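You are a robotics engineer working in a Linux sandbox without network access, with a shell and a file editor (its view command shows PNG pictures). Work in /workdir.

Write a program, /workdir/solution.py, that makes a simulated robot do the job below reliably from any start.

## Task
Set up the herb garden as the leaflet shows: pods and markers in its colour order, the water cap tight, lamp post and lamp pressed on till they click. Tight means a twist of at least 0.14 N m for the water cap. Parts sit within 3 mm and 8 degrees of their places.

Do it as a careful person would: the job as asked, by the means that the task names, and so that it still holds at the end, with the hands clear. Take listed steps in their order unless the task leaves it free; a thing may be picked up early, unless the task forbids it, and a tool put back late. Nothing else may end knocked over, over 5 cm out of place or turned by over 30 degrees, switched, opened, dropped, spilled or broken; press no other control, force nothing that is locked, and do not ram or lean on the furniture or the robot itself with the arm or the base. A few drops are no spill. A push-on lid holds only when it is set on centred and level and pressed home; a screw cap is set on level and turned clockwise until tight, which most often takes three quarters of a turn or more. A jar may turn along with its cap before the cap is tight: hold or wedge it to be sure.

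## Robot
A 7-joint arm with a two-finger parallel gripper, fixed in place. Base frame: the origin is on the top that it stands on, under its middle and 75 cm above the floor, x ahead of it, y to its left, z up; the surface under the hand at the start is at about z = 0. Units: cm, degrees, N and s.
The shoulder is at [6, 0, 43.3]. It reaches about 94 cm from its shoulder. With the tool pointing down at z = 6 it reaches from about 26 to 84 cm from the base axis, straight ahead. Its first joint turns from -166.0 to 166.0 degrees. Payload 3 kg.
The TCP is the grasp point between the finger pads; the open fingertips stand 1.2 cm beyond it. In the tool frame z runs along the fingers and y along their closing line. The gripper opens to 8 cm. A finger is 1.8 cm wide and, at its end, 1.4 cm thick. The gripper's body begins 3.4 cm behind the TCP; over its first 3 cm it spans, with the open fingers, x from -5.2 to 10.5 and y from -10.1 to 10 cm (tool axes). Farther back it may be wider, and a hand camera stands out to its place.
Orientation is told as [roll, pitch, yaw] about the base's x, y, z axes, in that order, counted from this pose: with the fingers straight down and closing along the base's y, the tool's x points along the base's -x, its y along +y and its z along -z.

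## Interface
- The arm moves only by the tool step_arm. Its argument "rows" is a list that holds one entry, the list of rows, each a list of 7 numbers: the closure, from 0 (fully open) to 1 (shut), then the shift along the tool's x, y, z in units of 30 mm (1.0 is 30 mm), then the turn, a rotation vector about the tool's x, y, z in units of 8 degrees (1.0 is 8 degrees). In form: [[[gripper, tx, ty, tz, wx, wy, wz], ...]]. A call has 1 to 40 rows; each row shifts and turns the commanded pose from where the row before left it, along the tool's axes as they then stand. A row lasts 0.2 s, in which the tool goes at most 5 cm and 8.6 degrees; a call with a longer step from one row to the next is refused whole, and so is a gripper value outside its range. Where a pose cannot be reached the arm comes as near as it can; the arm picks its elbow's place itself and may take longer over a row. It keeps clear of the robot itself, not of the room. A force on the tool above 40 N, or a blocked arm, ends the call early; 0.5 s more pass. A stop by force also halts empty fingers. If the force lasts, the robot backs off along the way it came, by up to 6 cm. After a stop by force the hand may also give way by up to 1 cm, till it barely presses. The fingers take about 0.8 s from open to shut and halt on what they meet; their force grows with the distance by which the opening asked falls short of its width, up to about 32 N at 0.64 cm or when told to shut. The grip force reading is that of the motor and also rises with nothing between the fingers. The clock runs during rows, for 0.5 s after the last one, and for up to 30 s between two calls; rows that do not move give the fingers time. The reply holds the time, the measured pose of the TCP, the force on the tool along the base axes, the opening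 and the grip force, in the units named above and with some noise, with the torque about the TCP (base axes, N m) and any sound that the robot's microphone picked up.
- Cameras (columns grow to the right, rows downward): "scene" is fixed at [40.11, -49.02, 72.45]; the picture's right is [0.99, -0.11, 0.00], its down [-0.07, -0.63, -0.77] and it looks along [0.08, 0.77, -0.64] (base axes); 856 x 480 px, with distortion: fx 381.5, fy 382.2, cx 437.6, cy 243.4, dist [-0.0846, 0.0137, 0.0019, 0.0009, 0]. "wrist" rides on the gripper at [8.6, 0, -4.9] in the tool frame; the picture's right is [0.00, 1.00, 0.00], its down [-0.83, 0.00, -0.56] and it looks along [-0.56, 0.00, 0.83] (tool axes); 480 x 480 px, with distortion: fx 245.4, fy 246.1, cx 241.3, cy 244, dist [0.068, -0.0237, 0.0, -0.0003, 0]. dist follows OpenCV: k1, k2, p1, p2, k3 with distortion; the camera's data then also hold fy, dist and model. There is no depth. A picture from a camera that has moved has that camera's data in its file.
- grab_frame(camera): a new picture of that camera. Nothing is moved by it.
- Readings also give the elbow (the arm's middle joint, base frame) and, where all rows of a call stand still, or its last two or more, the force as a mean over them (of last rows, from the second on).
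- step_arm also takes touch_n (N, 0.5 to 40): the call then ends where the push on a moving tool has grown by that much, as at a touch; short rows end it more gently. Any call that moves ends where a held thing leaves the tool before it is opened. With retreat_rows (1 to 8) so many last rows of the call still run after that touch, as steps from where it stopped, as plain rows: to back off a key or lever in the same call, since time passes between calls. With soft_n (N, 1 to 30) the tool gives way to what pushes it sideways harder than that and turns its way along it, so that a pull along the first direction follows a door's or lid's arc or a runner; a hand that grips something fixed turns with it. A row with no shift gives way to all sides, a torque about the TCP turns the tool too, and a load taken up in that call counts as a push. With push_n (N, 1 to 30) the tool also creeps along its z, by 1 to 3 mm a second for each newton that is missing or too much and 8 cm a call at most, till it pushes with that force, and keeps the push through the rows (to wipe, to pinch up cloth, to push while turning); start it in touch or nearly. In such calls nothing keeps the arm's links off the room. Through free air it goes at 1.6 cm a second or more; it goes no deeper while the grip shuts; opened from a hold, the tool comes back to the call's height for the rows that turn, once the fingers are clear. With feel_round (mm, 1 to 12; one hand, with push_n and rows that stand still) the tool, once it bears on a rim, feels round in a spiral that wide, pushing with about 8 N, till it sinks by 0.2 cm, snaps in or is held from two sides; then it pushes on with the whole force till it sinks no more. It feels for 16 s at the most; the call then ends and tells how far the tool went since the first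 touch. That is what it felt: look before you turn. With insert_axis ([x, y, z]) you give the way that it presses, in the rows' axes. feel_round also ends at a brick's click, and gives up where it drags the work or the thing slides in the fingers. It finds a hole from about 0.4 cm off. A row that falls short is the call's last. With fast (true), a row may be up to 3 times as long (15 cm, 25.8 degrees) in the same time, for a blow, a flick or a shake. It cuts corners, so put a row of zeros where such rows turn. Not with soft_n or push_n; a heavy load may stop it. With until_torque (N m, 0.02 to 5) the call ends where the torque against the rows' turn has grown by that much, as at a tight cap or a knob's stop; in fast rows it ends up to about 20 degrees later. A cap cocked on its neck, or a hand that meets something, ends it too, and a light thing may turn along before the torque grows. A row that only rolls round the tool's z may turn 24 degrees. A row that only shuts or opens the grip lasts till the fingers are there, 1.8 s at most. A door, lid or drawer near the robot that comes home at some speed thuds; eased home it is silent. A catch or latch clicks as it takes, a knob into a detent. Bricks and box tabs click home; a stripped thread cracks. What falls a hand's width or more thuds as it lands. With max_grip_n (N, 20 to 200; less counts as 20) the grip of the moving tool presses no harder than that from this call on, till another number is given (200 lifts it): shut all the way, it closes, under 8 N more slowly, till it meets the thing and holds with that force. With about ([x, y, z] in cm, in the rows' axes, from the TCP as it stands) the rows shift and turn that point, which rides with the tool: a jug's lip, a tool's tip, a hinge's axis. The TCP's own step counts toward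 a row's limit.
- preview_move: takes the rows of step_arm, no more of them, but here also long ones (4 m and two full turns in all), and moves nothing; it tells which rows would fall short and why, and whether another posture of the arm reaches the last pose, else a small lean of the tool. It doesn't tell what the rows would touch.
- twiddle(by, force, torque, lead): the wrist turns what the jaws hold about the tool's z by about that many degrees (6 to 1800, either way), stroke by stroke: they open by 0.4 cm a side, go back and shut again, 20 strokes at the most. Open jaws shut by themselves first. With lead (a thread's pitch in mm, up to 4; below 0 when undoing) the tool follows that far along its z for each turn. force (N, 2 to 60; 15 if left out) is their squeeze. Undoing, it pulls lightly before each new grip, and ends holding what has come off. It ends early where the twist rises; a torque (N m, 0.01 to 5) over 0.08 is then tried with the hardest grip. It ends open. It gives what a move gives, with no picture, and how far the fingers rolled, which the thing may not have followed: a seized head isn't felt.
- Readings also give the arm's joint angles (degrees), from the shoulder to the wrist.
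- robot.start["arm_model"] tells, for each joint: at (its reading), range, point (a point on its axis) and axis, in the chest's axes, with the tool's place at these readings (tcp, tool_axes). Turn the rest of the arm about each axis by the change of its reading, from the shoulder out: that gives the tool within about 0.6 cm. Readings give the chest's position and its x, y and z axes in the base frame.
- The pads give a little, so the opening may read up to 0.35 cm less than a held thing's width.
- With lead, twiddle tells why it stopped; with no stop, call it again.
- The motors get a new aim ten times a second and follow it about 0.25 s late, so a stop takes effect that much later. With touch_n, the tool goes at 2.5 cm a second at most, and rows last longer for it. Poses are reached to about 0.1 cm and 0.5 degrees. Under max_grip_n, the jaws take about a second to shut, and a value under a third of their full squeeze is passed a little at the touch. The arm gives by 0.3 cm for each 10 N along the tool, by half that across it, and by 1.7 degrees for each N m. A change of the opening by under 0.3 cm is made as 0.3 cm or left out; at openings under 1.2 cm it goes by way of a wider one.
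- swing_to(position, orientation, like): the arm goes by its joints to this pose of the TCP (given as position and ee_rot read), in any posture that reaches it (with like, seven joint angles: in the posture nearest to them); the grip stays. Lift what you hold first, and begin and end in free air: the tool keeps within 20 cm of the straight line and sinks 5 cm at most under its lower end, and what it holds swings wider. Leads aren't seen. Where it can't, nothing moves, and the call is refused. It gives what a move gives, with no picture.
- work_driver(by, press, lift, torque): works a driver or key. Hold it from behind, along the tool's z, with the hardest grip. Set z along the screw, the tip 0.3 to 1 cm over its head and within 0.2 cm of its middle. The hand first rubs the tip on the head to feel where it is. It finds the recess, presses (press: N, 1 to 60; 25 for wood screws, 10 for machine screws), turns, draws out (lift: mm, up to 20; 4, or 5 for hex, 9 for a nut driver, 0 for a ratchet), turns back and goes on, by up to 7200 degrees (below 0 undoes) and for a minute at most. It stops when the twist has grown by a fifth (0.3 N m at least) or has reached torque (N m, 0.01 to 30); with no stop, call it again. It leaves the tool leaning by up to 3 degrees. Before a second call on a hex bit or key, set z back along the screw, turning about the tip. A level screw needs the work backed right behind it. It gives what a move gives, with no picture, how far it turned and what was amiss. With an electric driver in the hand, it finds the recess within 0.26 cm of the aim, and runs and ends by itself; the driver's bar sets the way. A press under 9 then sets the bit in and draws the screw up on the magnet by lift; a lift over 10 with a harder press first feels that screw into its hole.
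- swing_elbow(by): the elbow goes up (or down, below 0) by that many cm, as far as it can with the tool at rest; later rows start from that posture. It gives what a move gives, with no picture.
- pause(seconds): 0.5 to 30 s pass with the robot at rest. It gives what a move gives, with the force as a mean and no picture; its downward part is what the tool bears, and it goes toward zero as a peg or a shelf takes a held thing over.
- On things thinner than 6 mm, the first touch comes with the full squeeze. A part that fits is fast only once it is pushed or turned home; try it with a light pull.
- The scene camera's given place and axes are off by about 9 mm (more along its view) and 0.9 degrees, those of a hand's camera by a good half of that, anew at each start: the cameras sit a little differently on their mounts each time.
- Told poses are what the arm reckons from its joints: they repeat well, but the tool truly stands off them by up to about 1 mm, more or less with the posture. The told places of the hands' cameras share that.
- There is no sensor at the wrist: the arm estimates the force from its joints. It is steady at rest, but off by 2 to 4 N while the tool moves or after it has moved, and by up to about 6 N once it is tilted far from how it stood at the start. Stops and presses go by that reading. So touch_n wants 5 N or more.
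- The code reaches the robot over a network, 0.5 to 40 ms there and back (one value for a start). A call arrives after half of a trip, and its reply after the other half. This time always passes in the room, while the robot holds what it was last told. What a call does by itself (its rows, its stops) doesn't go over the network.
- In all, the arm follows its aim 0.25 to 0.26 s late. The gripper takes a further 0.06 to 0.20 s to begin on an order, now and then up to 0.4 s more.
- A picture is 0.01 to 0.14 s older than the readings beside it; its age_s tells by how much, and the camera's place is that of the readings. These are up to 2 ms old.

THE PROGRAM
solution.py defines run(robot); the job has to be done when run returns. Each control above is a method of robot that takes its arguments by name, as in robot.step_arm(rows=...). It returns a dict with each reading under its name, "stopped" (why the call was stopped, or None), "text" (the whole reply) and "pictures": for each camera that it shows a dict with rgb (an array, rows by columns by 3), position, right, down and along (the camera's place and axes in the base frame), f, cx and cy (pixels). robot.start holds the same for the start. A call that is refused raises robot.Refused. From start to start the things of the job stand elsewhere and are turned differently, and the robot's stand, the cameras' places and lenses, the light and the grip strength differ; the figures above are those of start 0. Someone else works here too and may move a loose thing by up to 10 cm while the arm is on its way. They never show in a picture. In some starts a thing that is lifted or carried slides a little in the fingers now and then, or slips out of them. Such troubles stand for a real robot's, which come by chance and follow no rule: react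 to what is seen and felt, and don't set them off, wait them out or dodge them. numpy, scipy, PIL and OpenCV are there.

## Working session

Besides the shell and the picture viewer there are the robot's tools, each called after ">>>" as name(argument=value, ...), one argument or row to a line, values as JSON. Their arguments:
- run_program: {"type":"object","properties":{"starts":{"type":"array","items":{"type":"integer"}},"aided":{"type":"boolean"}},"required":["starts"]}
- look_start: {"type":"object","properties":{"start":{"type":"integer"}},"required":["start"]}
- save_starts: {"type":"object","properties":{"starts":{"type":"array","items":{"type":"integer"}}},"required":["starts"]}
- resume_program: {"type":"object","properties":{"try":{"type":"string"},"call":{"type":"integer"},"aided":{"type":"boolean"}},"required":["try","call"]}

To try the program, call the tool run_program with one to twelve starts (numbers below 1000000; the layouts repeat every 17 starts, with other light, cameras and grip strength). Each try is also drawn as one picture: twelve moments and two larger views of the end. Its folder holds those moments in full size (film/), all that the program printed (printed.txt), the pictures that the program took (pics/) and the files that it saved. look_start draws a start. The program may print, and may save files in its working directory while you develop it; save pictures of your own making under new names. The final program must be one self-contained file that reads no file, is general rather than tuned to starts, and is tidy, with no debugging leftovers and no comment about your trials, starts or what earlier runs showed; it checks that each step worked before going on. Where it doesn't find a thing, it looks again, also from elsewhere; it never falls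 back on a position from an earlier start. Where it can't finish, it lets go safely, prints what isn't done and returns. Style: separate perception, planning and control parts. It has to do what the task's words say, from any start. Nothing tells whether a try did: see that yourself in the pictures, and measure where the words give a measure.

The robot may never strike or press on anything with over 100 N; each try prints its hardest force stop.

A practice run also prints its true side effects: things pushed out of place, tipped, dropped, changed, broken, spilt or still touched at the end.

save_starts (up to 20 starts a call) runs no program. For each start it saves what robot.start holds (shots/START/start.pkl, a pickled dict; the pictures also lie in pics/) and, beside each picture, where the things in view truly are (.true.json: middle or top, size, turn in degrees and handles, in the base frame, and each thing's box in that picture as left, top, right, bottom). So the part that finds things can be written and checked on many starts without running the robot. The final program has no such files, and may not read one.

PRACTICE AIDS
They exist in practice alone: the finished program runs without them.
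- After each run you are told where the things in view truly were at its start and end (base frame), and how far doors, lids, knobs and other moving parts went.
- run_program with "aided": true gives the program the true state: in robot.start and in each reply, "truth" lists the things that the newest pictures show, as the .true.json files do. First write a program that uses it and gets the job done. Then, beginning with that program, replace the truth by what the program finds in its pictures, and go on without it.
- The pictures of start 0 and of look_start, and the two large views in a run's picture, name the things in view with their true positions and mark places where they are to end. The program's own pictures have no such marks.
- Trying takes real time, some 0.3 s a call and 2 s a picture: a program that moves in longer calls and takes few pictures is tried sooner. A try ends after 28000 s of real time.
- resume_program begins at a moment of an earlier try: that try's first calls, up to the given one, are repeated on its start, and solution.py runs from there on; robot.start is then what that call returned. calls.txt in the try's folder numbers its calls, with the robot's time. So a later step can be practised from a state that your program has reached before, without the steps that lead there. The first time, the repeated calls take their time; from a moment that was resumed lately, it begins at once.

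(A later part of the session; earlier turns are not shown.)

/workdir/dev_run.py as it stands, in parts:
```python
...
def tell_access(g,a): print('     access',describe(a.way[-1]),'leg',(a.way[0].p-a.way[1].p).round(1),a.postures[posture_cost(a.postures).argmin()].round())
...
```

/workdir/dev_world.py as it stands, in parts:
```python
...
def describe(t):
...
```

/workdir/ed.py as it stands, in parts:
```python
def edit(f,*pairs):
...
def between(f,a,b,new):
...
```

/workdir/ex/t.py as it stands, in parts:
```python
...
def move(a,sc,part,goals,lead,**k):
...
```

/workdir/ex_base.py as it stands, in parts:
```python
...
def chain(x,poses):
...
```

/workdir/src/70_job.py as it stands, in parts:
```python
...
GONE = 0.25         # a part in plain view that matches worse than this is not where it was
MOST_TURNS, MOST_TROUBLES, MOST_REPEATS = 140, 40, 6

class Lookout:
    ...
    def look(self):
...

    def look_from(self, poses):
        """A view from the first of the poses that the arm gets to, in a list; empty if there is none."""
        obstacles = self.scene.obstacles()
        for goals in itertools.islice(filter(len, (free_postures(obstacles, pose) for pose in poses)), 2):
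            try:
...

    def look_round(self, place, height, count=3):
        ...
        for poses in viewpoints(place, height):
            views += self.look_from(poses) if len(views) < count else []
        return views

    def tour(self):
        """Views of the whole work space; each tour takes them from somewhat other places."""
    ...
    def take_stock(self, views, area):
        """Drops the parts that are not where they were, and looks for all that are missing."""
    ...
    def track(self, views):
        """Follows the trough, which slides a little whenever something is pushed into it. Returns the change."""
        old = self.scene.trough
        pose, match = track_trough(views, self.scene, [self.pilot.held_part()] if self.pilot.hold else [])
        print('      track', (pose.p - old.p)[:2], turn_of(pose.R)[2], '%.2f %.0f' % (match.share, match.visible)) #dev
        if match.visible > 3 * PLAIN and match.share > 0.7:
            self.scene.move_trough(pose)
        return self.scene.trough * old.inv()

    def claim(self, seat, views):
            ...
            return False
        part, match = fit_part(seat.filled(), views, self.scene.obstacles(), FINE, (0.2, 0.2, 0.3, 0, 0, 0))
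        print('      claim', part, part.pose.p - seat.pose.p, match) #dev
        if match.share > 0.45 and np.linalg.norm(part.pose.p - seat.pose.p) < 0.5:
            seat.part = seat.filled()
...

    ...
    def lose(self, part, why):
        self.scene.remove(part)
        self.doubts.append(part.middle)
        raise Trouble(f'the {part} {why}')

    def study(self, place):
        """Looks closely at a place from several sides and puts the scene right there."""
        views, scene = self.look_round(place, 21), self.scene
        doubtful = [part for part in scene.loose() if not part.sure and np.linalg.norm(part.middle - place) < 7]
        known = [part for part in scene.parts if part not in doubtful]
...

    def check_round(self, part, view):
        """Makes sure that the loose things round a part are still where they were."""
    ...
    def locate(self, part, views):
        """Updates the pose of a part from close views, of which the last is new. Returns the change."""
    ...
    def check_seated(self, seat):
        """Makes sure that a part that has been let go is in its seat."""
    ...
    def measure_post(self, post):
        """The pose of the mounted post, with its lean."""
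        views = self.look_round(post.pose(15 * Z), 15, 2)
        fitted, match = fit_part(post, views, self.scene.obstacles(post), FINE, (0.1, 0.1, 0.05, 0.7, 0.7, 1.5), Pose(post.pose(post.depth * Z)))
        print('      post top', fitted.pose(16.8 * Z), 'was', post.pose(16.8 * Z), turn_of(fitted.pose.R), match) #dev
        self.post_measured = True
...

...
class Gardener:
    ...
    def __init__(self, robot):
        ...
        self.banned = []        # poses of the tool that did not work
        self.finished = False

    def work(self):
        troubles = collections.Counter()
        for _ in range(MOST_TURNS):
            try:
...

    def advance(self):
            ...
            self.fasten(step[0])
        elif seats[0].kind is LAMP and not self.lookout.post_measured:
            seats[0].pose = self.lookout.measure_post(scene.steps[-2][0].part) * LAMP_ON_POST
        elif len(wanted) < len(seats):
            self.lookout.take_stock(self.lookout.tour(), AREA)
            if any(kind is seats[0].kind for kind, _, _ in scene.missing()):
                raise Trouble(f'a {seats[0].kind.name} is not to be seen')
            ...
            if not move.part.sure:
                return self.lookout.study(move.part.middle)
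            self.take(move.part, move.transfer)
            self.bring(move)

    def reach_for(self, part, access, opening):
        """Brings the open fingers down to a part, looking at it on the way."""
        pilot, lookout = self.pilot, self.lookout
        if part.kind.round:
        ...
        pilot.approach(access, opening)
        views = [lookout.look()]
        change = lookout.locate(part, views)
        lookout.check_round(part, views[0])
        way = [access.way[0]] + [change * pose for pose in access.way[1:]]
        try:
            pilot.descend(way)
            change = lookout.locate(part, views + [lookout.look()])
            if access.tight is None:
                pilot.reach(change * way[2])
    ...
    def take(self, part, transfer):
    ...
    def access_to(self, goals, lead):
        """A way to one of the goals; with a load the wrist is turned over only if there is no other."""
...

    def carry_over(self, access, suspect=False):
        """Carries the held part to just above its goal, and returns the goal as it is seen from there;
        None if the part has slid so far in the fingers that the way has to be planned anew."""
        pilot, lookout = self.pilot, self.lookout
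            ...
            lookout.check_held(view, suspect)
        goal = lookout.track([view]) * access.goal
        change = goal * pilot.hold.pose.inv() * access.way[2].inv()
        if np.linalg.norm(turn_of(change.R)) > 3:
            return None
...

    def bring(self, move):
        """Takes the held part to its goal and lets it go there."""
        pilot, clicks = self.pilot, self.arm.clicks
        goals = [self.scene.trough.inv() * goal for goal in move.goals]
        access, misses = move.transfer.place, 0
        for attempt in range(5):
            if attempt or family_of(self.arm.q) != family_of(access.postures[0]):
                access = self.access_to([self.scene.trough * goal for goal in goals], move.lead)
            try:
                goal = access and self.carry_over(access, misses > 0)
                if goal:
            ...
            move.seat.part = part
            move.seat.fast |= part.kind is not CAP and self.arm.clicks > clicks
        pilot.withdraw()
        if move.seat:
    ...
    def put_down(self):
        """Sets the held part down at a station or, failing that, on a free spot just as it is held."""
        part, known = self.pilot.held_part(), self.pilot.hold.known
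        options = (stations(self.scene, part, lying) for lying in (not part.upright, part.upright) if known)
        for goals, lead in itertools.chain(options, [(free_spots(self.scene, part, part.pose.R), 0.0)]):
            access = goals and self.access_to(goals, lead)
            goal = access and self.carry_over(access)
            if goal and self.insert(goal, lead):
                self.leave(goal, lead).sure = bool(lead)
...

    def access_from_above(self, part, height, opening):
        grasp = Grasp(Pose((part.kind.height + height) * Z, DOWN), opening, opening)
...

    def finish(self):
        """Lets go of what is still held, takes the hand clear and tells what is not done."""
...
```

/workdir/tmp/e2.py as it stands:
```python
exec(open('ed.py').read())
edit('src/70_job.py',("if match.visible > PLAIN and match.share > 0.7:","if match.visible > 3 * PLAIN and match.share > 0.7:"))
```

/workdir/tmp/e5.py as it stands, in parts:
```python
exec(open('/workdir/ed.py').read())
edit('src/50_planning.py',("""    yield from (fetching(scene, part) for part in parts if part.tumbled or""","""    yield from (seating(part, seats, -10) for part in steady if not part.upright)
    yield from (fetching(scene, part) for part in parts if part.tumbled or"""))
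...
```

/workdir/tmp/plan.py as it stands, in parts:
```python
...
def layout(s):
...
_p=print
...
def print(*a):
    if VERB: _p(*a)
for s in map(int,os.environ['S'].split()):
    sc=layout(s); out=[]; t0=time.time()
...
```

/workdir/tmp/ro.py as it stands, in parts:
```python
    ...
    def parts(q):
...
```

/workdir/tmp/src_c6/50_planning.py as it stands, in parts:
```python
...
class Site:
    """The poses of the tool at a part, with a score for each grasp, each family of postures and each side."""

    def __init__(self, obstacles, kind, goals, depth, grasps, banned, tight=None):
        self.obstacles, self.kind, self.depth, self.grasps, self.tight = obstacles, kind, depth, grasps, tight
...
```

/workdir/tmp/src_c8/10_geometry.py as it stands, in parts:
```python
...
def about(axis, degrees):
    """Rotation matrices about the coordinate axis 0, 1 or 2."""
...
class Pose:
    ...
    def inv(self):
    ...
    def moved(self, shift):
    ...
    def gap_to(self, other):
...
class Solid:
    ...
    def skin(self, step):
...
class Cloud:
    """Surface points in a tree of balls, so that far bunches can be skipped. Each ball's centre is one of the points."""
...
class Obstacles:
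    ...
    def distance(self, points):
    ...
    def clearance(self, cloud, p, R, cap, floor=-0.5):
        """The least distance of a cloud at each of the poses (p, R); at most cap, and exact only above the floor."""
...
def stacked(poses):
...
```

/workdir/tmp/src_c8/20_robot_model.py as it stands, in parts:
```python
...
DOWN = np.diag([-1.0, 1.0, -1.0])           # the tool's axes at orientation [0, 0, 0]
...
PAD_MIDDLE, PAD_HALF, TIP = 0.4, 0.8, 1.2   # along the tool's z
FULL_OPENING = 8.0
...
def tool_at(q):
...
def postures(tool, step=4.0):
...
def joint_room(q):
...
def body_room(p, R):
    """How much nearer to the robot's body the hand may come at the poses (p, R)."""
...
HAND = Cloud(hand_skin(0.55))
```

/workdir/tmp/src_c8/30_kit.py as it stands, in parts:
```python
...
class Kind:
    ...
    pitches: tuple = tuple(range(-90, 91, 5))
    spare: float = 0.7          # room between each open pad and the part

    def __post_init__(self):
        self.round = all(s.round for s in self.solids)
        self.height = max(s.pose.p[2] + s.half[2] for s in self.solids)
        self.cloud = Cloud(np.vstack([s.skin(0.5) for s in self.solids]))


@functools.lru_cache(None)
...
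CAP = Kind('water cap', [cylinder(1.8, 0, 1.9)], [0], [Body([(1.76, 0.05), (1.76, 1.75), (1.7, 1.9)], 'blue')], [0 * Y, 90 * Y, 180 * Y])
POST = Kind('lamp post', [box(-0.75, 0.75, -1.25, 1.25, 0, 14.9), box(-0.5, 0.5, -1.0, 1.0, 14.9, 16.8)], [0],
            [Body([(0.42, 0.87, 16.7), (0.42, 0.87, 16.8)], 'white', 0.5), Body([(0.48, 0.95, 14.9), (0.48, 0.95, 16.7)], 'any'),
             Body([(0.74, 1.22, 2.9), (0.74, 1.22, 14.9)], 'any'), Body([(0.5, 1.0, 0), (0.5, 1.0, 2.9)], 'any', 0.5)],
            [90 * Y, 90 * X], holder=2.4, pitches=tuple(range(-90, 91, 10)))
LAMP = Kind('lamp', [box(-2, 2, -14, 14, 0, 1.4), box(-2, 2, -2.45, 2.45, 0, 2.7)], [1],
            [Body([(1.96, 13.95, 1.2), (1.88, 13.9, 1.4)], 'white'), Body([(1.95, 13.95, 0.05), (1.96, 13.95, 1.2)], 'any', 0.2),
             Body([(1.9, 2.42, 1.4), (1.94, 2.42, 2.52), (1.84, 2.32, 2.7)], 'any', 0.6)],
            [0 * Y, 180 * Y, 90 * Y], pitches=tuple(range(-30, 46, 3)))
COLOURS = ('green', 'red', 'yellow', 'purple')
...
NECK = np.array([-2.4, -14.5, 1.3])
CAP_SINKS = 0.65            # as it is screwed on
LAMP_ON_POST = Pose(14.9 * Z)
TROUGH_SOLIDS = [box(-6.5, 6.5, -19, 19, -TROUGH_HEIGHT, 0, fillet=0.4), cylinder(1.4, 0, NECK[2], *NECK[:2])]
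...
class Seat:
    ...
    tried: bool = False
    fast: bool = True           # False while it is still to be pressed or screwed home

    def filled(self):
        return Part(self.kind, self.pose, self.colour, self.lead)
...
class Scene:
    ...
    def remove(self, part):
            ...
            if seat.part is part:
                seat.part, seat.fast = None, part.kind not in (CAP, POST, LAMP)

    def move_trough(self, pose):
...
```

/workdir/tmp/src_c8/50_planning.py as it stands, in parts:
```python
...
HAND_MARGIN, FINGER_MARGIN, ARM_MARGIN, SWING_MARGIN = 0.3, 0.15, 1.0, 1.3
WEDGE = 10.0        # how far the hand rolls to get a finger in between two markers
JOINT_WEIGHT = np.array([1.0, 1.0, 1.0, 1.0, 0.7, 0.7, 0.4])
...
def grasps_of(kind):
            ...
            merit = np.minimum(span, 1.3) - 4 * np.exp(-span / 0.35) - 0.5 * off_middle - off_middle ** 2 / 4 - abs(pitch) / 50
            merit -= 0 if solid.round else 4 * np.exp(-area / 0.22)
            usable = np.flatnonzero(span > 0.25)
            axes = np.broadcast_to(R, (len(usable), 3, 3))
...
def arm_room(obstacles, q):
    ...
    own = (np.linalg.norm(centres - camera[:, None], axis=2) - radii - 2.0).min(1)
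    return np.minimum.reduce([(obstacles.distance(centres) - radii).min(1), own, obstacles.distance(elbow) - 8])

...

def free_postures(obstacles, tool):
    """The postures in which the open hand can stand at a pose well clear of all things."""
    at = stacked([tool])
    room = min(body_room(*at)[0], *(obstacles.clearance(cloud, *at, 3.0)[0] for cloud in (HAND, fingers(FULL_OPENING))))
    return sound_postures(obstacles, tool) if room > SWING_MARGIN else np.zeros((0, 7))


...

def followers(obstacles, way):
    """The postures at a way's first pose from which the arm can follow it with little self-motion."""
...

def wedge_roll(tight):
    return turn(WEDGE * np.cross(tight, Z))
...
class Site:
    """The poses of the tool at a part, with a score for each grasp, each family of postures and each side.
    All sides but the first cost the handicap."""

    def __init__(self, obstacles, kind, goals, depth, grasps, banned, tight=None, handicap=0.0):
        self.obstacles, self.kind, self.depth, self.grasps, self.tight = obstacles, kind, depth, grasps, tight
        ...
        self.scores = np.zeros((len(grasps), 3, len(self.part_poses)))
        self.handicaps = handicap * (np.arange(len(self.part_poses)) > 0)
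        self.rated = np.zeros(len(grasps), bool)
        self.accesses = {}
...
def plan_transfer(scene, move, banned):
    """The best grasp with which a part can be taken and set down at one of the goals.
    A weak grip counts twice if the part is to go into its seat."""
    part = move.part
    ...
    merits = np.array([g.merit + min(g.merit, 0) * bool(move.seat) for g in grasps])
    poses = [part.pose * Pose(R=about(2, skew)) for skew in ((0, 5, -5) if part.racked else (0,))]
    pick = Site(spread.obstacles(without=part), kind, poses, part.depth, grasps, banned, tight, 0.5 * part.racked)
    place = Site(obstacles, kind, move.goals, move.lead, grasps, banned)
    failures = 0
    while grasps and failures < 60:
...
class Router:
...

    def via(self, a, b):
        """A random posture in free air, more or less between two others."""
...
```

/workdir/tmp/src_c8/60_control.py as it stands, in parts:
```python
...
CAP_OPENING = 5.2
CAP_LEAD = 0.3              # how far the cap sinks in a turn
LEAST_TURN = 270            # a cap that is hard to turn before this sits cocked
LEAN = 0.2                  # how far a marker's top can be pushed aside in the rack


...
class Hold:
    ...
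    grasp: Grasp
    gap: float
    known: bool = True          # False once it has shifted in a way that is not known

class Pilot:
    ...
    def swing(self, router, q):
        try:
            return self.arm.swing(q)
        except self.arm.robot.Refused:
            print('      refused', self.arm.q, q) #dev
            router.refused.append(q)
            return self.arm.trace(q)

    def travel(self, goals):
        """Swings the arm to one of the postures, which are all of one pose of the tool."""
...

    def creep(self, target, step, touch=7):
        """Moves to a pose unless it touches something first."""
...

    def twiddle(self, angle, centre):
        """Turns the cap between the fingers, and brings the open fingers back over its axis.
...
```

```bash
cd /workdir && cat > tmp/e3.py <<'E'
exec(open('ed.py').read())
# ---- kit
edit('src/30_kit.py',
("    spare: float = 0.7          # room between each open pad and the part\n",
 "    spare: float = 0.7          # room between each open pad and the part\n    endwise: float = 0.0        # what it costs to hold it along its y\n"),
("        self.cloud = Cloud(np.vstack([s.skin(0.5) for s in self.solids]))\n",
 "        self.cloud = Cloud(np.vstack([s.skin(0.5) for s in self.solids]))\n        self.long = np.ptp(self.cloud.points, axis=0).max() > 15\n"),
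("pitches=tuple(range(-30, 46, 3)))","pitches=tuple(range(-30, 46, 3)), endwise=3.0)"),
("CAP_SINKS = 0.65            # as it is screwed on\n","CAP_LEAD, CAP_THREAD = 0.3, 0.8     # how far the cap sinks in a turn, and at most\n"),
("    fast: bool = True           # False while it is still to be pressed or screwed home\n",
 "    fast: bool = True           # False while it is still to be pressed or screwed home\n    turned: float = 0.0         # how far its part has been screwed on\n"),
)
# ---- planning
edit('src/50_planning.py',
("WEDGE = 10.0 ","SWAY = 1.2          # how far from the planned posture the arm may put its wrist\nWEDGE = 10.0 "),
("            merit -= 0 if solid.round else 4 * np.exp(-area / 0.22)\n",
 "            merit -= 0 if solid.round else 4 * np.exp(-area / 0.22) + kind.endwise * (heading % 180 == 0)\n"),
("(obstacles.distance(centres) - radii).min(1), own,","(obstacles.distance(centres) - radii).min(1) - SWAY, own,"),
('''def free_postures(obstacles, tool):
    """The postures in which the open hand can stand at a pose well clear of all things."""
    at = stacked([tool])
    room = min(body_room(*at)[0], *(obstacles.clearance(cloud, *at, 3.0)[0] for cloud in (HAND, fingers(FULL_OPENING))))
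    return sound_postures(obstacles, tool) if room > SWING_MARGIN else np.zeros((0, 7))
''','''def free_postures(obstacles, tool, most_cost):
    """The postures in which the open hand can stand at a pose well clear of all things."""
    at = stacked([tool])
    room = min(body_room(*at)[0], *(obstacles.clearance(cloud, *at, 3.0)[0] for cloud in (HAND, fingers(FULL_OPENING))))
    q = sound_postures(obstacles, tool) if room > SWING_MARGIN else np.zeros((0, 7))
    return q[posture_cost(q) < most_cost]
'''))
between('src/50_planning.py','def followers(','def wedge_roll','''def trails(q, way):
    """The postures (poses by starts) in which the arm follows a way by rows, with the least motion of its joints."""
    found = [q]
    for pose in along(way, 2.0, 8.0)[1:]:
        every = postures(pose, 1.0)
        found.append(every[np.linalg.norm(every - found[-1][:, None], axis=2).argmin(1)] if len(every) else 0 * q)
    return np.array(found)


def smooth(trail):
    return (np.linalg.norm(np.diff(trail, axis=0), axis=-1) < 22).all(0) & (joint_room(trail[1:]) > 2.5).all(0)


def followers(obstacles, way):
    """The postures at a way's first pose from which the arm can follow it with little self-motion."""
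    trail = trails(sound_postures(obstacles, way[0], 3.0), way)
    trail = trail[:, smooth(trail)]
    room = arm_room(obstacles, trail.reshape(-1, 7)).reshape(trail.shape[:2])
    return trail[0, (room > ARM_MARGIN).all(0)]


''')
edit('src/50_planning.py',
('''    """The poses of the tool at a part, with a score for each grasp, each family of postures and each side.
    All sides but the first cost the handicap."""

    def __init__(self, obstacles, kind, goals, depth, grasps, banned, tight=None, handicap=0.0):''',
'''    """The poses of the tool at a part, with a score for each grasp, each family of postures and each side."""

    def __init__(self, obstacles, kind, goals, depth, grasps, banned, tight=None, handicaps=0.0):'''),
("        self.handicaps = handicap * (np.arange(len(self.part_poses)) > 0)\n",
 "        self.handicaps = np.repeat(np.broadcast_to(handicaps, len(goals)), len(self.part_poses) // len(goals))\n"),
('''    poses = [part.pose * Pose(R=about(2, skew)) for skew in ((0, 5, -5) if part.racked else (0,))]
    pick = Site(spread.obstacles(without=part), kind, poses, part.depth, grasps, banned, tight, 0.5 * part.racked)
    place = Site(obstacles, kind, move.goals, move.lead, grasps, banned)
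''','''    skews = np.array([0, 5, -5] if part.racked else [0])
    poses = [part.pose * Pose(R=about(2, skew)) for skew in skews]
    turns = [part.pose.gap_to(goal)[1] * kind.long * (not move.seat) for goal in move.goals]
    pick = Site(spread.obstacles(without=part), kind, poses, part.depth, grasps, banned, tight, abs(skews) / 10)
    place = Site(obstacles, kind, move.goals, move.lead, grasps, banned, handicaps=np.array(turns) / 40)
'''),
('''    A weak grip counts twice if the part is to go into its seat."""''','''    A weak grip counts twice if the part is to go into its seat, and a long part is rather not turned."""'''),
('''    def via(self, a, b):''','''    def straight_way(self, q, target):
        """A way for rows that rises as little as it needs to and then leads straight over the target, or None."""
        start = tool_at(q)
        for rise in (0, 3, 6, 9):
            way = [start, start.moved(rise * Z), target.moved(max(start.p[2] + rise - target.p[2], 0) * Z), target]
            trail = trails(q[None], way)[:, 0]
            if smooth(trail) and self.room(trail).min() > min(self.room(trail[[0, -1]]).min() - 0.2, 1.0) > 0:
                return way[1:]
        return None

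    def via(self, a, b):'''),
)
# ---- control
edit('src/60_control.py',
("CAP_LEAD = 0.3              # how far the cap sinks in a turn\n",""),
("    gap: float\n    known: bool","    gap: float\n    known: bool"),
)
between('src/60_control.py','    def travel(self, goals):','    def creep(self','''    def slide(self, router, target):
        """Goes straight to a pose by rows; False if it can't set out."""
        way = router.straight_way(self.arm.q, target)
        if not way or not self.arm.can_glide(way):
            return False
        self.arm.glide(way, 0.6, touch_n=14)
        return True

    def climb(self, router):
        """Goes up a little to gain room; False if it can't."""
        way = [self.arm.aim, self.arm.aim.moved(3 * Z)]
        room = router.room(trails(self.arm.q[None], way)[:, 0])
        return room.min() > min(room[0] - 0.2, 0.5) and self.arm.glide(way[1:], 0.6, touch_n=8)

    def travel(self, goals):
        """Takes the arm to one of the postures, which are all of one pose of the tool. A long load goes straight if it can."""
        arm, target = self.arm, tool_at(goals[0])
        load = self.hold and Cloud(self.hold.pose(self.hold.part.kind.cloud.points))
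        router = Router(self.scene.obstacles(), round(arm.gap, 1), load)
        sliding = self.hold and self.hold.part.kind.long and arm.tool.gap_to(target)[1] < 30
        climbs = 0
        for _ in range(10):
            if router.room(arm.q[None])[0] < 0.4 and arm.glide([arm.aim.moved(3 * Z)], 0.6, touch_n=8):
                continue
            if not (sliding and self.slide(router, target)):
                route = router.route(arm.q, goals)
                for q in route or []:
                    if not self.swing(router, q) or abs(arm.q - q).max() > 20:
                        break
                if not route and not (self.hold and self.slide(router, target)):
                    climbs += 1
                    if not self.hold or climbs > 3 or not self.climb(router):
                        break
            blocked = 'force' in (arm.reply['stopped'] or '') or 'blocked' in (arm.reply['stopped'] or '')
            self.check_hold()
            shift, angle = arm.tool.gap_to(target)
            if shift < 0.6 and angle < 2.5:
                return
            if blocked:
                self.climb(router)
                break
        raise NoWay(target)

    def approach(self, access, opening=None):
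        """Goes to the start of an access, and makes sure that the arm can follow it from there."""
        way = with_roll(access.way, access.tight)
        if opening is not None:
            self.arm.open_to(min(opening, self.arm.gap))
        try:
            self.travel(access.postures)
        except NoWay:
            raise NoWay(way[-1]) from None
        room = arm_room(self.scene.obstacles(), trails(self.arm.q[None], way)[:, 0])
        if room.min() < 0.5 - SWAY or not self.arm.can_glide(way[1:]):
            raise NoWay(way[-1])
        if opening is not None:
            self.arm.open_to(opening)

''')
edit('src/60_control.py',
('''        try:
            return self.arm.swing(q)
        except self.arm.robot.Refused:
            print('      refused', self.arm.q, q) #dev
            router.refused.append(q)
            return self.arm.trace(q)
''','''        try:
            arrived = self.arm.swing(q)
        except self.arm.robot.Refused:
            print('      refused', self.arm.q, q) #dev
            router.refused.append(q)
            arrived = self.arm.trace(q)
        self.check_hold()
        return arrived
'''))
between('src/60_control.py','    def twiddle(self',None,'''    def twiddle(self, angle):
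        """Turns the cap between the fingers, and leaves them open with their way out straight up.
        Returns how far they rolled, and whether they stopped at the torque asked."""
        arm = self.arm
        reply = arm.robot.twiddle(by=angle, force=25, torque=CAP_TORQUE * (1 if angle > 0 else 3), lead=10 * CAP_LEAD * np.sign(angle))
        arm.note(reply)
        arm.rest()
        arm.open_to(CAP_OPENING)
        self.way_out = [arm.aim.moved(2 * Z), arm.aim.moved(6 * Z)]
        return np.sign(angle) * abs(float(reply.get('fingers rolled', 0))), 'torque asked' in (reply['stopped'] or '')
''')
# ---- job
edit('src/70_job.py',
('''    def look_from(self, poses):
''','''    def look_from(self, poses, most_cost=np.inf):
'''),
("free_postures(obstacles, pose) for pose in poses)","free_postures(obstacles, pose, most_cost) for pose in poses)"),
("views += self.look_from(poses) if len(views) < count else []","views += self.look_from(poses, 45) if len(views) < count else []"),
("np.linalg.norm(part.pose.p - seat.pose.p) < 0.5:","np.linalg.norm(part.pose.p - seat.pose.p) < 1.0:"),
("FINE, (0.2, 0.2, 0.3, 0, 0, 0))\n        print('      claim'","FINE, (0.3, 0.3, 0.4, 0, 0, 0))\n        print('      claim'"),
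('''        views, scene = self.look_round(place, 21), self.scene
''','''        self.beware()
        views, scene = self.look_round(place, 21), self.scene
'''),
('''    def study(self, place):''','''    def beware(self):
        """A long part that is missing may stick up anywhere."""
        self.scene.unseen = 26.0 * any(kind.long for kind, _, _ in self.scene.missing())

    def search_all(self):
        self.beware()
        self.take_stock(self.tour(), AREA)

    def study(self, place):'''),
("            self.lookout.take_stock(self.lookout.tour(), AREA)\n","            self.lookout.search_all()\n"),
('''        views = self.look_round(post.pose(15 * Z), 15, 2)
''','''        views = self.look_round(post.pose(15 * Z), 15, 2)
        self.track(views)
'''),
('''        elif seats[0].kind is LAMP and not self.lookout.post_measured:
            seats[0].pose = self.lookout.measure_post(scene.steps[-2][0].part) * LAMP_ON_POST
''',''),
('''                return self.lookout.study(move.part.middle)
            self.take(move.part, move.transfer)
            self.bring(move)
''','''                self.lookout.study(move.part.middle)
            elif move.seat and move.part.kind is LAMP and not self.lookout.post_measured:
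                move.seat.pose = self.lookout.measure_post(scene.steps[-2][0].part) * LAMP_ON_POST
            else:
                self.take(move.part, move.transfer)
                self.bring(move)
'''),
('''        views = [lookout.look()]
        change = lookout.locate(part, views)
        lookout.check_round(part, views[0])
        way = [access.way[0]] + [change * pose for pose in access.way[1:]]
''','''        views = [lookout.look()]
        slide = lookout.track(views) if part.depth in (0, part.kind.holder) else Pose()
        change = lookout.locate(part, views)
        lookout.check_round(part, views[0])
        way = [access.way[0]] + [change * pose for pose in access.way[1:]]
        if self.scene.obstacles(part).clearance(HAND, *stacked(along(way, 0.5, 3.0)), 1.0).min() < HAND_MARGIN / 2:
            raise Trouble(f'there is less room at the {part} than thought')
'''),
('''        self.scene.remove(part)
        if transfer.pick.tight''','''        self.scene.remove(part)
        self.lookout.post_measured = False
        if transfer.pick.tight'''),
('''        for goals, lead in itertools.chain(options, [(free_spots(self.scene, part, part.pose.R), 0.0)]):
            access = goals and self.access_to(goals, lead)
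            goal = access and self.carry_over(access)
''','''        for goals, lead in itertools.chain(options, [(free_spots(self.scene, part, part.pose.R), 0.0), ([taken.pose], taken.depth)]):
            access = goals and self.access_to(goals, lead)
            try:
                goal = access and self.carry_over(access)
            except NoWay as trouble:
                self.banned.append(trouble.pose)
                continue
'''),
('''        """Sets the held part down at a station or, failing that, on a free spot just as it is held."""
        part, known = self.pilot.held_part(), self.pilot.hold.known
''','''        """Sets the held part down at a station or, failing that, on a free spot just as it is held or where it was taken."""
        part, taken, known = self.pilot.held_part(), self.pilot.hold.part, self.pilot.hold.known
'''),
)
between('src/70_job.py','    def access_from_above','    def finish(self)','''    def access_from_above(self, part, height, opening, families):
        grasp = Grasp(Pose((part.kind.height + height) * Z, DOWN), opening, opening)
        goals = [part.pose * Pose(R=about(2, yaw)) for yaw in range(0, 360, 360 if part.kind.round else 45)]
        site = Site(self.scene.obstacles(part), part.kind, goals, part.depth, [grasp], self.banned)
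        access = site.best_access(families) or site.best_access(range(3))
        if not access:
            raise Trouble(f'no way was found to the top of the {part}')
        tell_access(self, access) #dev
        return access

    def screw(self, seat):
        """Gives the cap one more turn or less; one that binds early is undone to begin anew. With the wrist turned over
        toward its stop in the cap's direction, the last joint does the turning and the arm keeps still."""
        cap = seat.part
        self.reach_for(cap, self.access_from_above(cap, 0.3, CAP_OPENING, [1]), CAP_OPENING)
        rolled, hard = self.pilot.twiddle(360)
        turned = seat.turned + rolled
        print('      turned', turned, hard, self.arm.tool.p, self.arm.q) #dev
        if hard and turned < LEAST_TURN and self.restarts < 2:
            self.restarts += 1
            self.pilot.twiddle(-turned - 90)
            turned, hard = 0.0, False
        sunk = np.minimum(CAP_LEAD * np.array([seat.turned, turned]) / 360, CAP_THREAD)
        cap.pose = seat.pose = seat.pose.moved((sunk[0] - sunk[1]) * Z)
        seat.turned, seat.fast = turned, hard
        return hard or rolled > 350 and turned < MOST_TURN

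    def press(self, seat):
        access = self.access_from_above(seat.part, TIP, 0.0, range(3))
        self.pilot.approach(access, 0.0)
        self.pilot.descend(access.way)
        seat.fast = self.pilot.press((access.way[1].p - access.way[2].p)[2])
        return seat.fast

    def fasten(self, seat):
        """Screws the cap on, or presses the post or the lamp on till it clicks."""
        went_well = self.screw(seat) if seat.kind is CAP else self.press(seat)
        self.pilot.withdraw()
        self.arm.open_to(FULL_OPENING)
        self.lookout.check_seated(seat)
        if not went_well:
            raise Trouble(f'the {seat.part} is not fast yet')

''')
edit('src/70_job.py',("        self.finished = False\n\n    def work","        self.restarts = 0       # of the cap on its thread\n        self.finished = False\n\n    def work"),
("        slide = lookout.track(views) if part.depth in (0, part.kind.holder) else Pose()\n        change = lookout.locate(part, views)\n",
 "        before = part.pose\n        lookout.track(views)\n        lookout.locate(part, views)\n        change = part.pose * before.inv()\n"),)
edit('src/60_control.py',("LEAST_TURN = 270            # a cap that is hard to turn before this sits cocked\n",
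"LEAST_TURN = 270            # a cap that is hard to turn before this sits cocked\nMOST_TURN = 1500            # one that is not tight by then has not caught the thread\n"))
E
python3 tmp/e3.py && S="2 4" A=3 B=8 timeout 550 python3 tmp/plan.py
```

```text
2 33s yel>st -4 7s, yel -2, gre>st -4, gre -1, pur>st -7, pur -1, red>st -4, red -1, flo -0, wat -6, lam -1, lam>st -8, lam 1
4 38s red>st -2 10s, red -1, pur>st -4 8s, pur -1, gre>st -4 9s, gre -2, yel>st -6, yel -2, flo -1, wat -5, lam -0, lam>st -10, lam 0
```

```bash
cd /workdir && cat > tmp/e4.py <<'E'
exec(open('ed.py').read())
edit('src/30_kit.py',("                seat.part, seat.fast = None, part.kind not in (CAP, POST, LAMP)\n","                seat.part = None\n"))
between('src/60_control.py','    def climb(self, router):','    def approach(self','''    def climb(self, router):
        """Goes up a little unless that makes the room tighter; False if it does not."""
        way = [self.arm.aim, self.arm.aim.moved(3 * Z)]
        room = router.room(trails(self.arm.q[None], way)[:, 0])
        return (room[0] < 0 or room.min() > min(room[0] - 0.2, 0.5)) and self.arm.glide(way[1:], 0.6, touch_n=8)

    def go_toward(self, router, goals):
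        """One attempt to get to one of the postures; False if there is no way. A long load goes straight if it can."""
        arm, target = self.arm, tool_at(goals[0])
        if self.hold and self.hold.part.kind.long and arm.tool.gap_to(target)[1] < 30 and self.slide(router, target):
            return True
        route = router.route(arm.q, goals)
        for q in route or []:
            if not self.swing(router, q) or abs(arm.q - q).max() > 20:
                break
        return bool(route) or bool(self.hold) and (self.slide(router, target) or arm.tool.p[2] < 16 and self.climb(router))

    def travel(self, goals):
        """Takes the arm to one of the postures, which are all of one pose of the tool."""
        arm, target = self.arm, tool_at(goals[0])
        load = self.hold and Cloud(self.hold.pose(self.hold.part.kind.cloud.points))
        router = Router(self.scene.obstacles(), round(arm.gap, 1), load)
        for _ in range(8):
            for least in [0.4] + [0.0] * 6:
                if router.room(arm.q[None])[0] > least or not self.climb(router):
                    break
            went = self.go_toward(router, goals)
            self.check_hold()
            shift, angle = arm.tool.gap_to(target)
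            if shift < 0.6 and angle < 2.5:
                return
            if went and 'force' in (arm.reply['stopped'] or ''):
                self.climb(router)
                break
            if not went:
                break
        raise NoWay(target)

''')
edit('src/70_job.py',
("MOST_TURNS, MOST_TROUBLES","MOST_ROUNDS, MOST_TROUBLES"),("for _ in range(MOST_TURNS):","for _ in range(MOST_ROUNDS):"),
('''        """Follows the trough, which slides a little whenever something is pushed into it. Returns the change."""
        old = self.scene.trough
''','''        """Follows the trough, which slides a little whenever something is pushed into it."""
'''),
("(pose.p - old.p)[:2]","(pose.p - self.scene.trough.p)[:2]"),
("            self.scene.move_trough(pose)\n        return self.scene.trough * old.inv()\n","            self.scene.move_trough(pose)\n"),
('''                self.take(move.part, move.transfer)
                self.bring(move)
''','''                trough = scene.trough
                self.take(move.part, move.transfer)
                self.bring(move, trough)
'''),
('''    def carry_over(self, access, suspect=False):
        """Carries the held part to just above its goal, and returns the goal as it is seen from there;
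        None if the part has slid so far in the fingers that the way has to be planned anew."""''',
'''    def carry_over(self, access, trough, suspect=False):
        """Carries the held part to just above its goal, which was planned with the trough at that pose. Returns the goal
        as it is seen from there; None if the part has slid so far in the fingers that the way has to be planned anew."""'''),
("        goal = lookout.track([view]) * access.goal\n","        lookout.track([view])\n        goal = self.scene.trough * trough.inv() * access.goal\n"),
('''    def bring(self, move):
        """Takes the held part to its goal and lets it go there."""
        pilot, clicks = self.pilot, self.arm.clicks
        goals = [self.scene.trough.inv() * goal for goal in move.goals]
''','''    def bring(self, move, trough):
        """Takes the held part to its goal, which was planned with the trough at that pose, and lets it go there."""
        pilot, clicks = self.pilot, self.arm.clicks
        goals = [trough.inv() * goal for goal in move.goals]
'''),
('''                access = self.access_to([self.scene.trough * goal for goal in goals], move.lead)
''','''                trough = self.scene.trough
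                access = self.access_to([trough * goal for goal in goals], move.lead)
'''),
("self.carry_over(access, misses > 0)","self.carry_over(access, trough, misses > 0)"),
("                goal = access and self.carry_over(access)\n","                goal = access and self.carry_over(access, self.scene.trough)\n"),
("            move.seat.fast |= part.kind is not CAP and self.arm.clicks > clicks\n",
 "            move.seat.fast = part.kind not in (CAP, POST, LAMP) or part.kind is not CAP and self.arm.clicks > clicks\n"),
)
E
python3 tmp/e4.py && cat > tmp/lamp.py <<'E'
exec(open('tmp/plan.py').read().split("for s in map")[0])
rng=np.random.default_rng(int(sys.argv[1]))
for s,y in ((2,8.7),(4,13.7),(2,2),(2,-1),(2,5),(2,12),(2,18),(4,4),(4,9),(4,22)):
    sc=layout(s)
    for step in sc.steps[:7]:
        for x in step:
            p=next((p for p in sc.loose() if (p.kind,p.colour)==(x.kind,x.colour)),None)
            if p: sc.parts.remove(p)
            x.part=x.filled(); sc.parts.append(x.part)
    sc.parts=[p for p in sc.parts if p.kind is LAMP or p not in sc.loose()]
    sc.move_trough(sc.trough.moved(np.r_[rng.uniform(-0.5,0.1),rng.uniform(-0.3,0.1),0]))
    lamp=next(p for p in sc.parts if p.kind is LAMP); lamp.pose=Pose((24.5+rng.uniform(-0.2,0.2),y,1.2))
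    _p('layout',s,'lamp',lamp.pose.p,'trough',sc.trough.p)
    for _ in range(3):
        t=time.time(); m=plan_move(sc,sc.steps[7],[])
        if not m: _p('   NOPLAN'); break
        T=m.transfer; q=T.pick.postures[posture_cost(T.pick.postures).argmin()]
        rest=replace(sc,parts=[p for p in sc.parts if p is not lamp])
        r=Router(rest.obstacles(),4.7,Cloud(T.grasp.pose.inv()(LAMP.cloud.points))); t1=time.time()
        w=r.straight_way(q,T.place.way[0]) if T.pick.way[0].gap_to(T.place.way[0])[1]<30 else None
        rt=None if w else r.route(q,T.place.postures)
        _p('  ','seat' if m.seat else 'st','%.1f'%T.score,'w',T.grasp.width,describe(T.pick.way[2]),(T.pick.way[0].p-T.pick.way[1].p).round(1),q.round(),'->',T.place.way[2].p.round(1),'straight %.0f'%(w[0].p[2]-T.pick.way[0].p[2]) if w else 'route %s'%(rt and len(rt)),'%.0f+%.0fs'%(t1-t,time.time()-t1),flush=True)
        if m.seat: break
        lamp.pose=T.place.goal; lamp.parkings+=1
E
S=2 timeout 560 python3 tmp/lamp.py 1
```

```text
layout 2 lamp [24.36  8.7   1.2 ] trough [36.01 15.78  8.8 ]
   st -8.2 w 4.9 p=[25.22  8.7   4.7 ] yaw -0 pitch -0 roll 0 [0.  0.  5.6] [  29.   18.    7.  158.  150.   -4. -115.] -> [20.2 39.8  4.7] route 2 5+0s
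   seat 0.5 w 3.9999999999999996 p=[19.31 39.93  3.5 ] yaw 90 pitch -0 roll 0 [0.  0.  5.6] [125.  35. -41. 143.  68.  24. -67.] -> [40.6 19.9 23.1] straight 0 0+0s
layout 4 lamp [24.47 13.7   1.2 ] trough [36.27 20.52  8.8 ]
   st -9.6 w 4.900000000000001 p=[24.18 13.7   4.4 ] yaw 180 pitch 27 roll 0 [0.  2.9 4.8] [ 106.   26.  -46.  161. -153.   13.   38.] -> [ 46.6 -12.2   4.4] route 4 1+0s
   seat 0.4 w 3.9999999999999996 p=[ 46.42 -12.48   4.1 ] yaw -0 pitch -3 roll 0 [0.  0.  5.6] [-74.  36.  43. 143. -74.  23.  35.] -> [40.9 24.4 23.7] route None 1+1s
layout 2 lamp [24.52  2.    1.2 ] trough [36.2  15.56  8.8 ]
   NOPLAN
layout 2 lamp [24.52 -1.    1.2 ] trough [35.72 15.7   8.8 ]
   NOPLAN
layout 2 lamp [24.42  5.    1.2 ] trough [35.9  15.72  8.8 ]
   st -8.0 w 4.900000000000001 p=[24.42  5.    4.4 ] yaw 180 pitch 6 roll 0 [0.  0.  2.8] [ -16.   23.   16.  164. -153.   13.  -28.] -> [19.2 39.7  4.4] straight -0 1+0s
   seat 0.5 w 3.9999999999999996 p=[19.2  39.86  3.5 ] yaw 90 pitch -0 roll 0 [0.  0.  5.6] [ 14.  37.  45. 142. -71.  27.  32.] -> [40.5 19.9 23.1] straight -0 0+0s
layout 2 lamp [24.46 12.    1.2 ] trough [35.97 15.45  8.8 ]
   st -8.3 w 4.900000000000001 p=[24.17 12.    4.7 ] yaw 180 pitch 24 roll 0 [0.  0.  5.6] [  31.   16.   -7.  160. -151.    0.   -4.] -> [19.  39.5  4.7] route 2 3+0s
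   seat 0.5 w 3.9999999999999996 p=[19.27 39.6   3.5 ] yaw 90 pitch -0 roll 0 [0.  0.  5.6] [ 14.  37.  45. 143. -72.  27.  32.] -> [40.6 19.6 23.1] straight -0 0+0s
layout 2 lamp [24.6 18.   1.2] trough [35.82 15.5   8.8 ]
   st -5.8 w 4.900000000000001 p=[24.6 18.   4.4] yaw 180 pitch 30 roll 0 [0.  0.  5.6] [ 116.   28.  -52.  160. -149.   11.   38.] -> [19.1 39.5  4.4] straight -0 1+0s
   seat 0.5 w 3.9999999999999996 p=[19.12 39.65  3.5 ] yaw 90 pitch -0 roll 0 [0.  0.  5.6] [ 15.  37.  44. 143. -71.  26.  32.] -> [40.4 19.7 23.1] straight 0 0+0s
layout 4 lamp [24.69  4.    1.2 ] trough [35.87 20.59  8.8 ]
   st -12.0 w 4.9 p=[26.14  4.    4.7 ] yaw -0 pitch -0 roll 0 [0.  2.9 4.8] [  27.   20.    4.  158.  146.   -3. -115.] -> [ 46.2 -13.9   4.7] route None 1+0s
   seat 0.4 w 3.9999999999999996 p=[ 46.02 -12.41   4.1 ] yaw -0 pitch -3 roll 0 [0.  0.  5.6] [-73.  35.  42. 144. -73.  22.  35.] -> [40.5 24.4 23.7] route 3 0+1s
layout 4 lamp [24.52  9.    1.2 ] trough [36.28 20.69  8.8 ]
   st -10.5 w 4.9 p=[25.38  9.    4.7 ] yaw -0 pitch -0 roll 0 [0.  0.  5.6] [  29.   18.    7.  158.  148.   -4. -112.] -> [ 46.6 -13.2   4.7] route None 2+0s
   seat 0.4 w 3.9999999999999996 p=[ 46.43 -12.31   4.1 ] yaw -0 pitch -3 roll 0 [0.  0.  5.6] [-73.  35.  43. 143. -73.  22.  35.] -> [40.9 24.5 23.7] route None 1+2s
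layout 4 lamp [24.69 22.    1.2 ] trough [35.87 20.46  8.8 ]
   st -8.6 w 4.900000000000001 p=[24.98 22.    4.4 ] yaw 180 pitch 30 roll 0 [0.  0.  5.6] [ 103.   22.  -45.  158. -129.   14.   11.] -> [ 46.2 -12.8   4.4] route 3 1+0s
   seat 0.4 w 3.9999999999999996 p=[ 46.02 -12.54   4.1 ] yaw -0 pitch -3 roll 0 [0.  0.  5.6] [-74.  35.  43. 144. -74.  22.  35.] -> [40.5 24.3 23.7] route 3 1+1s
```

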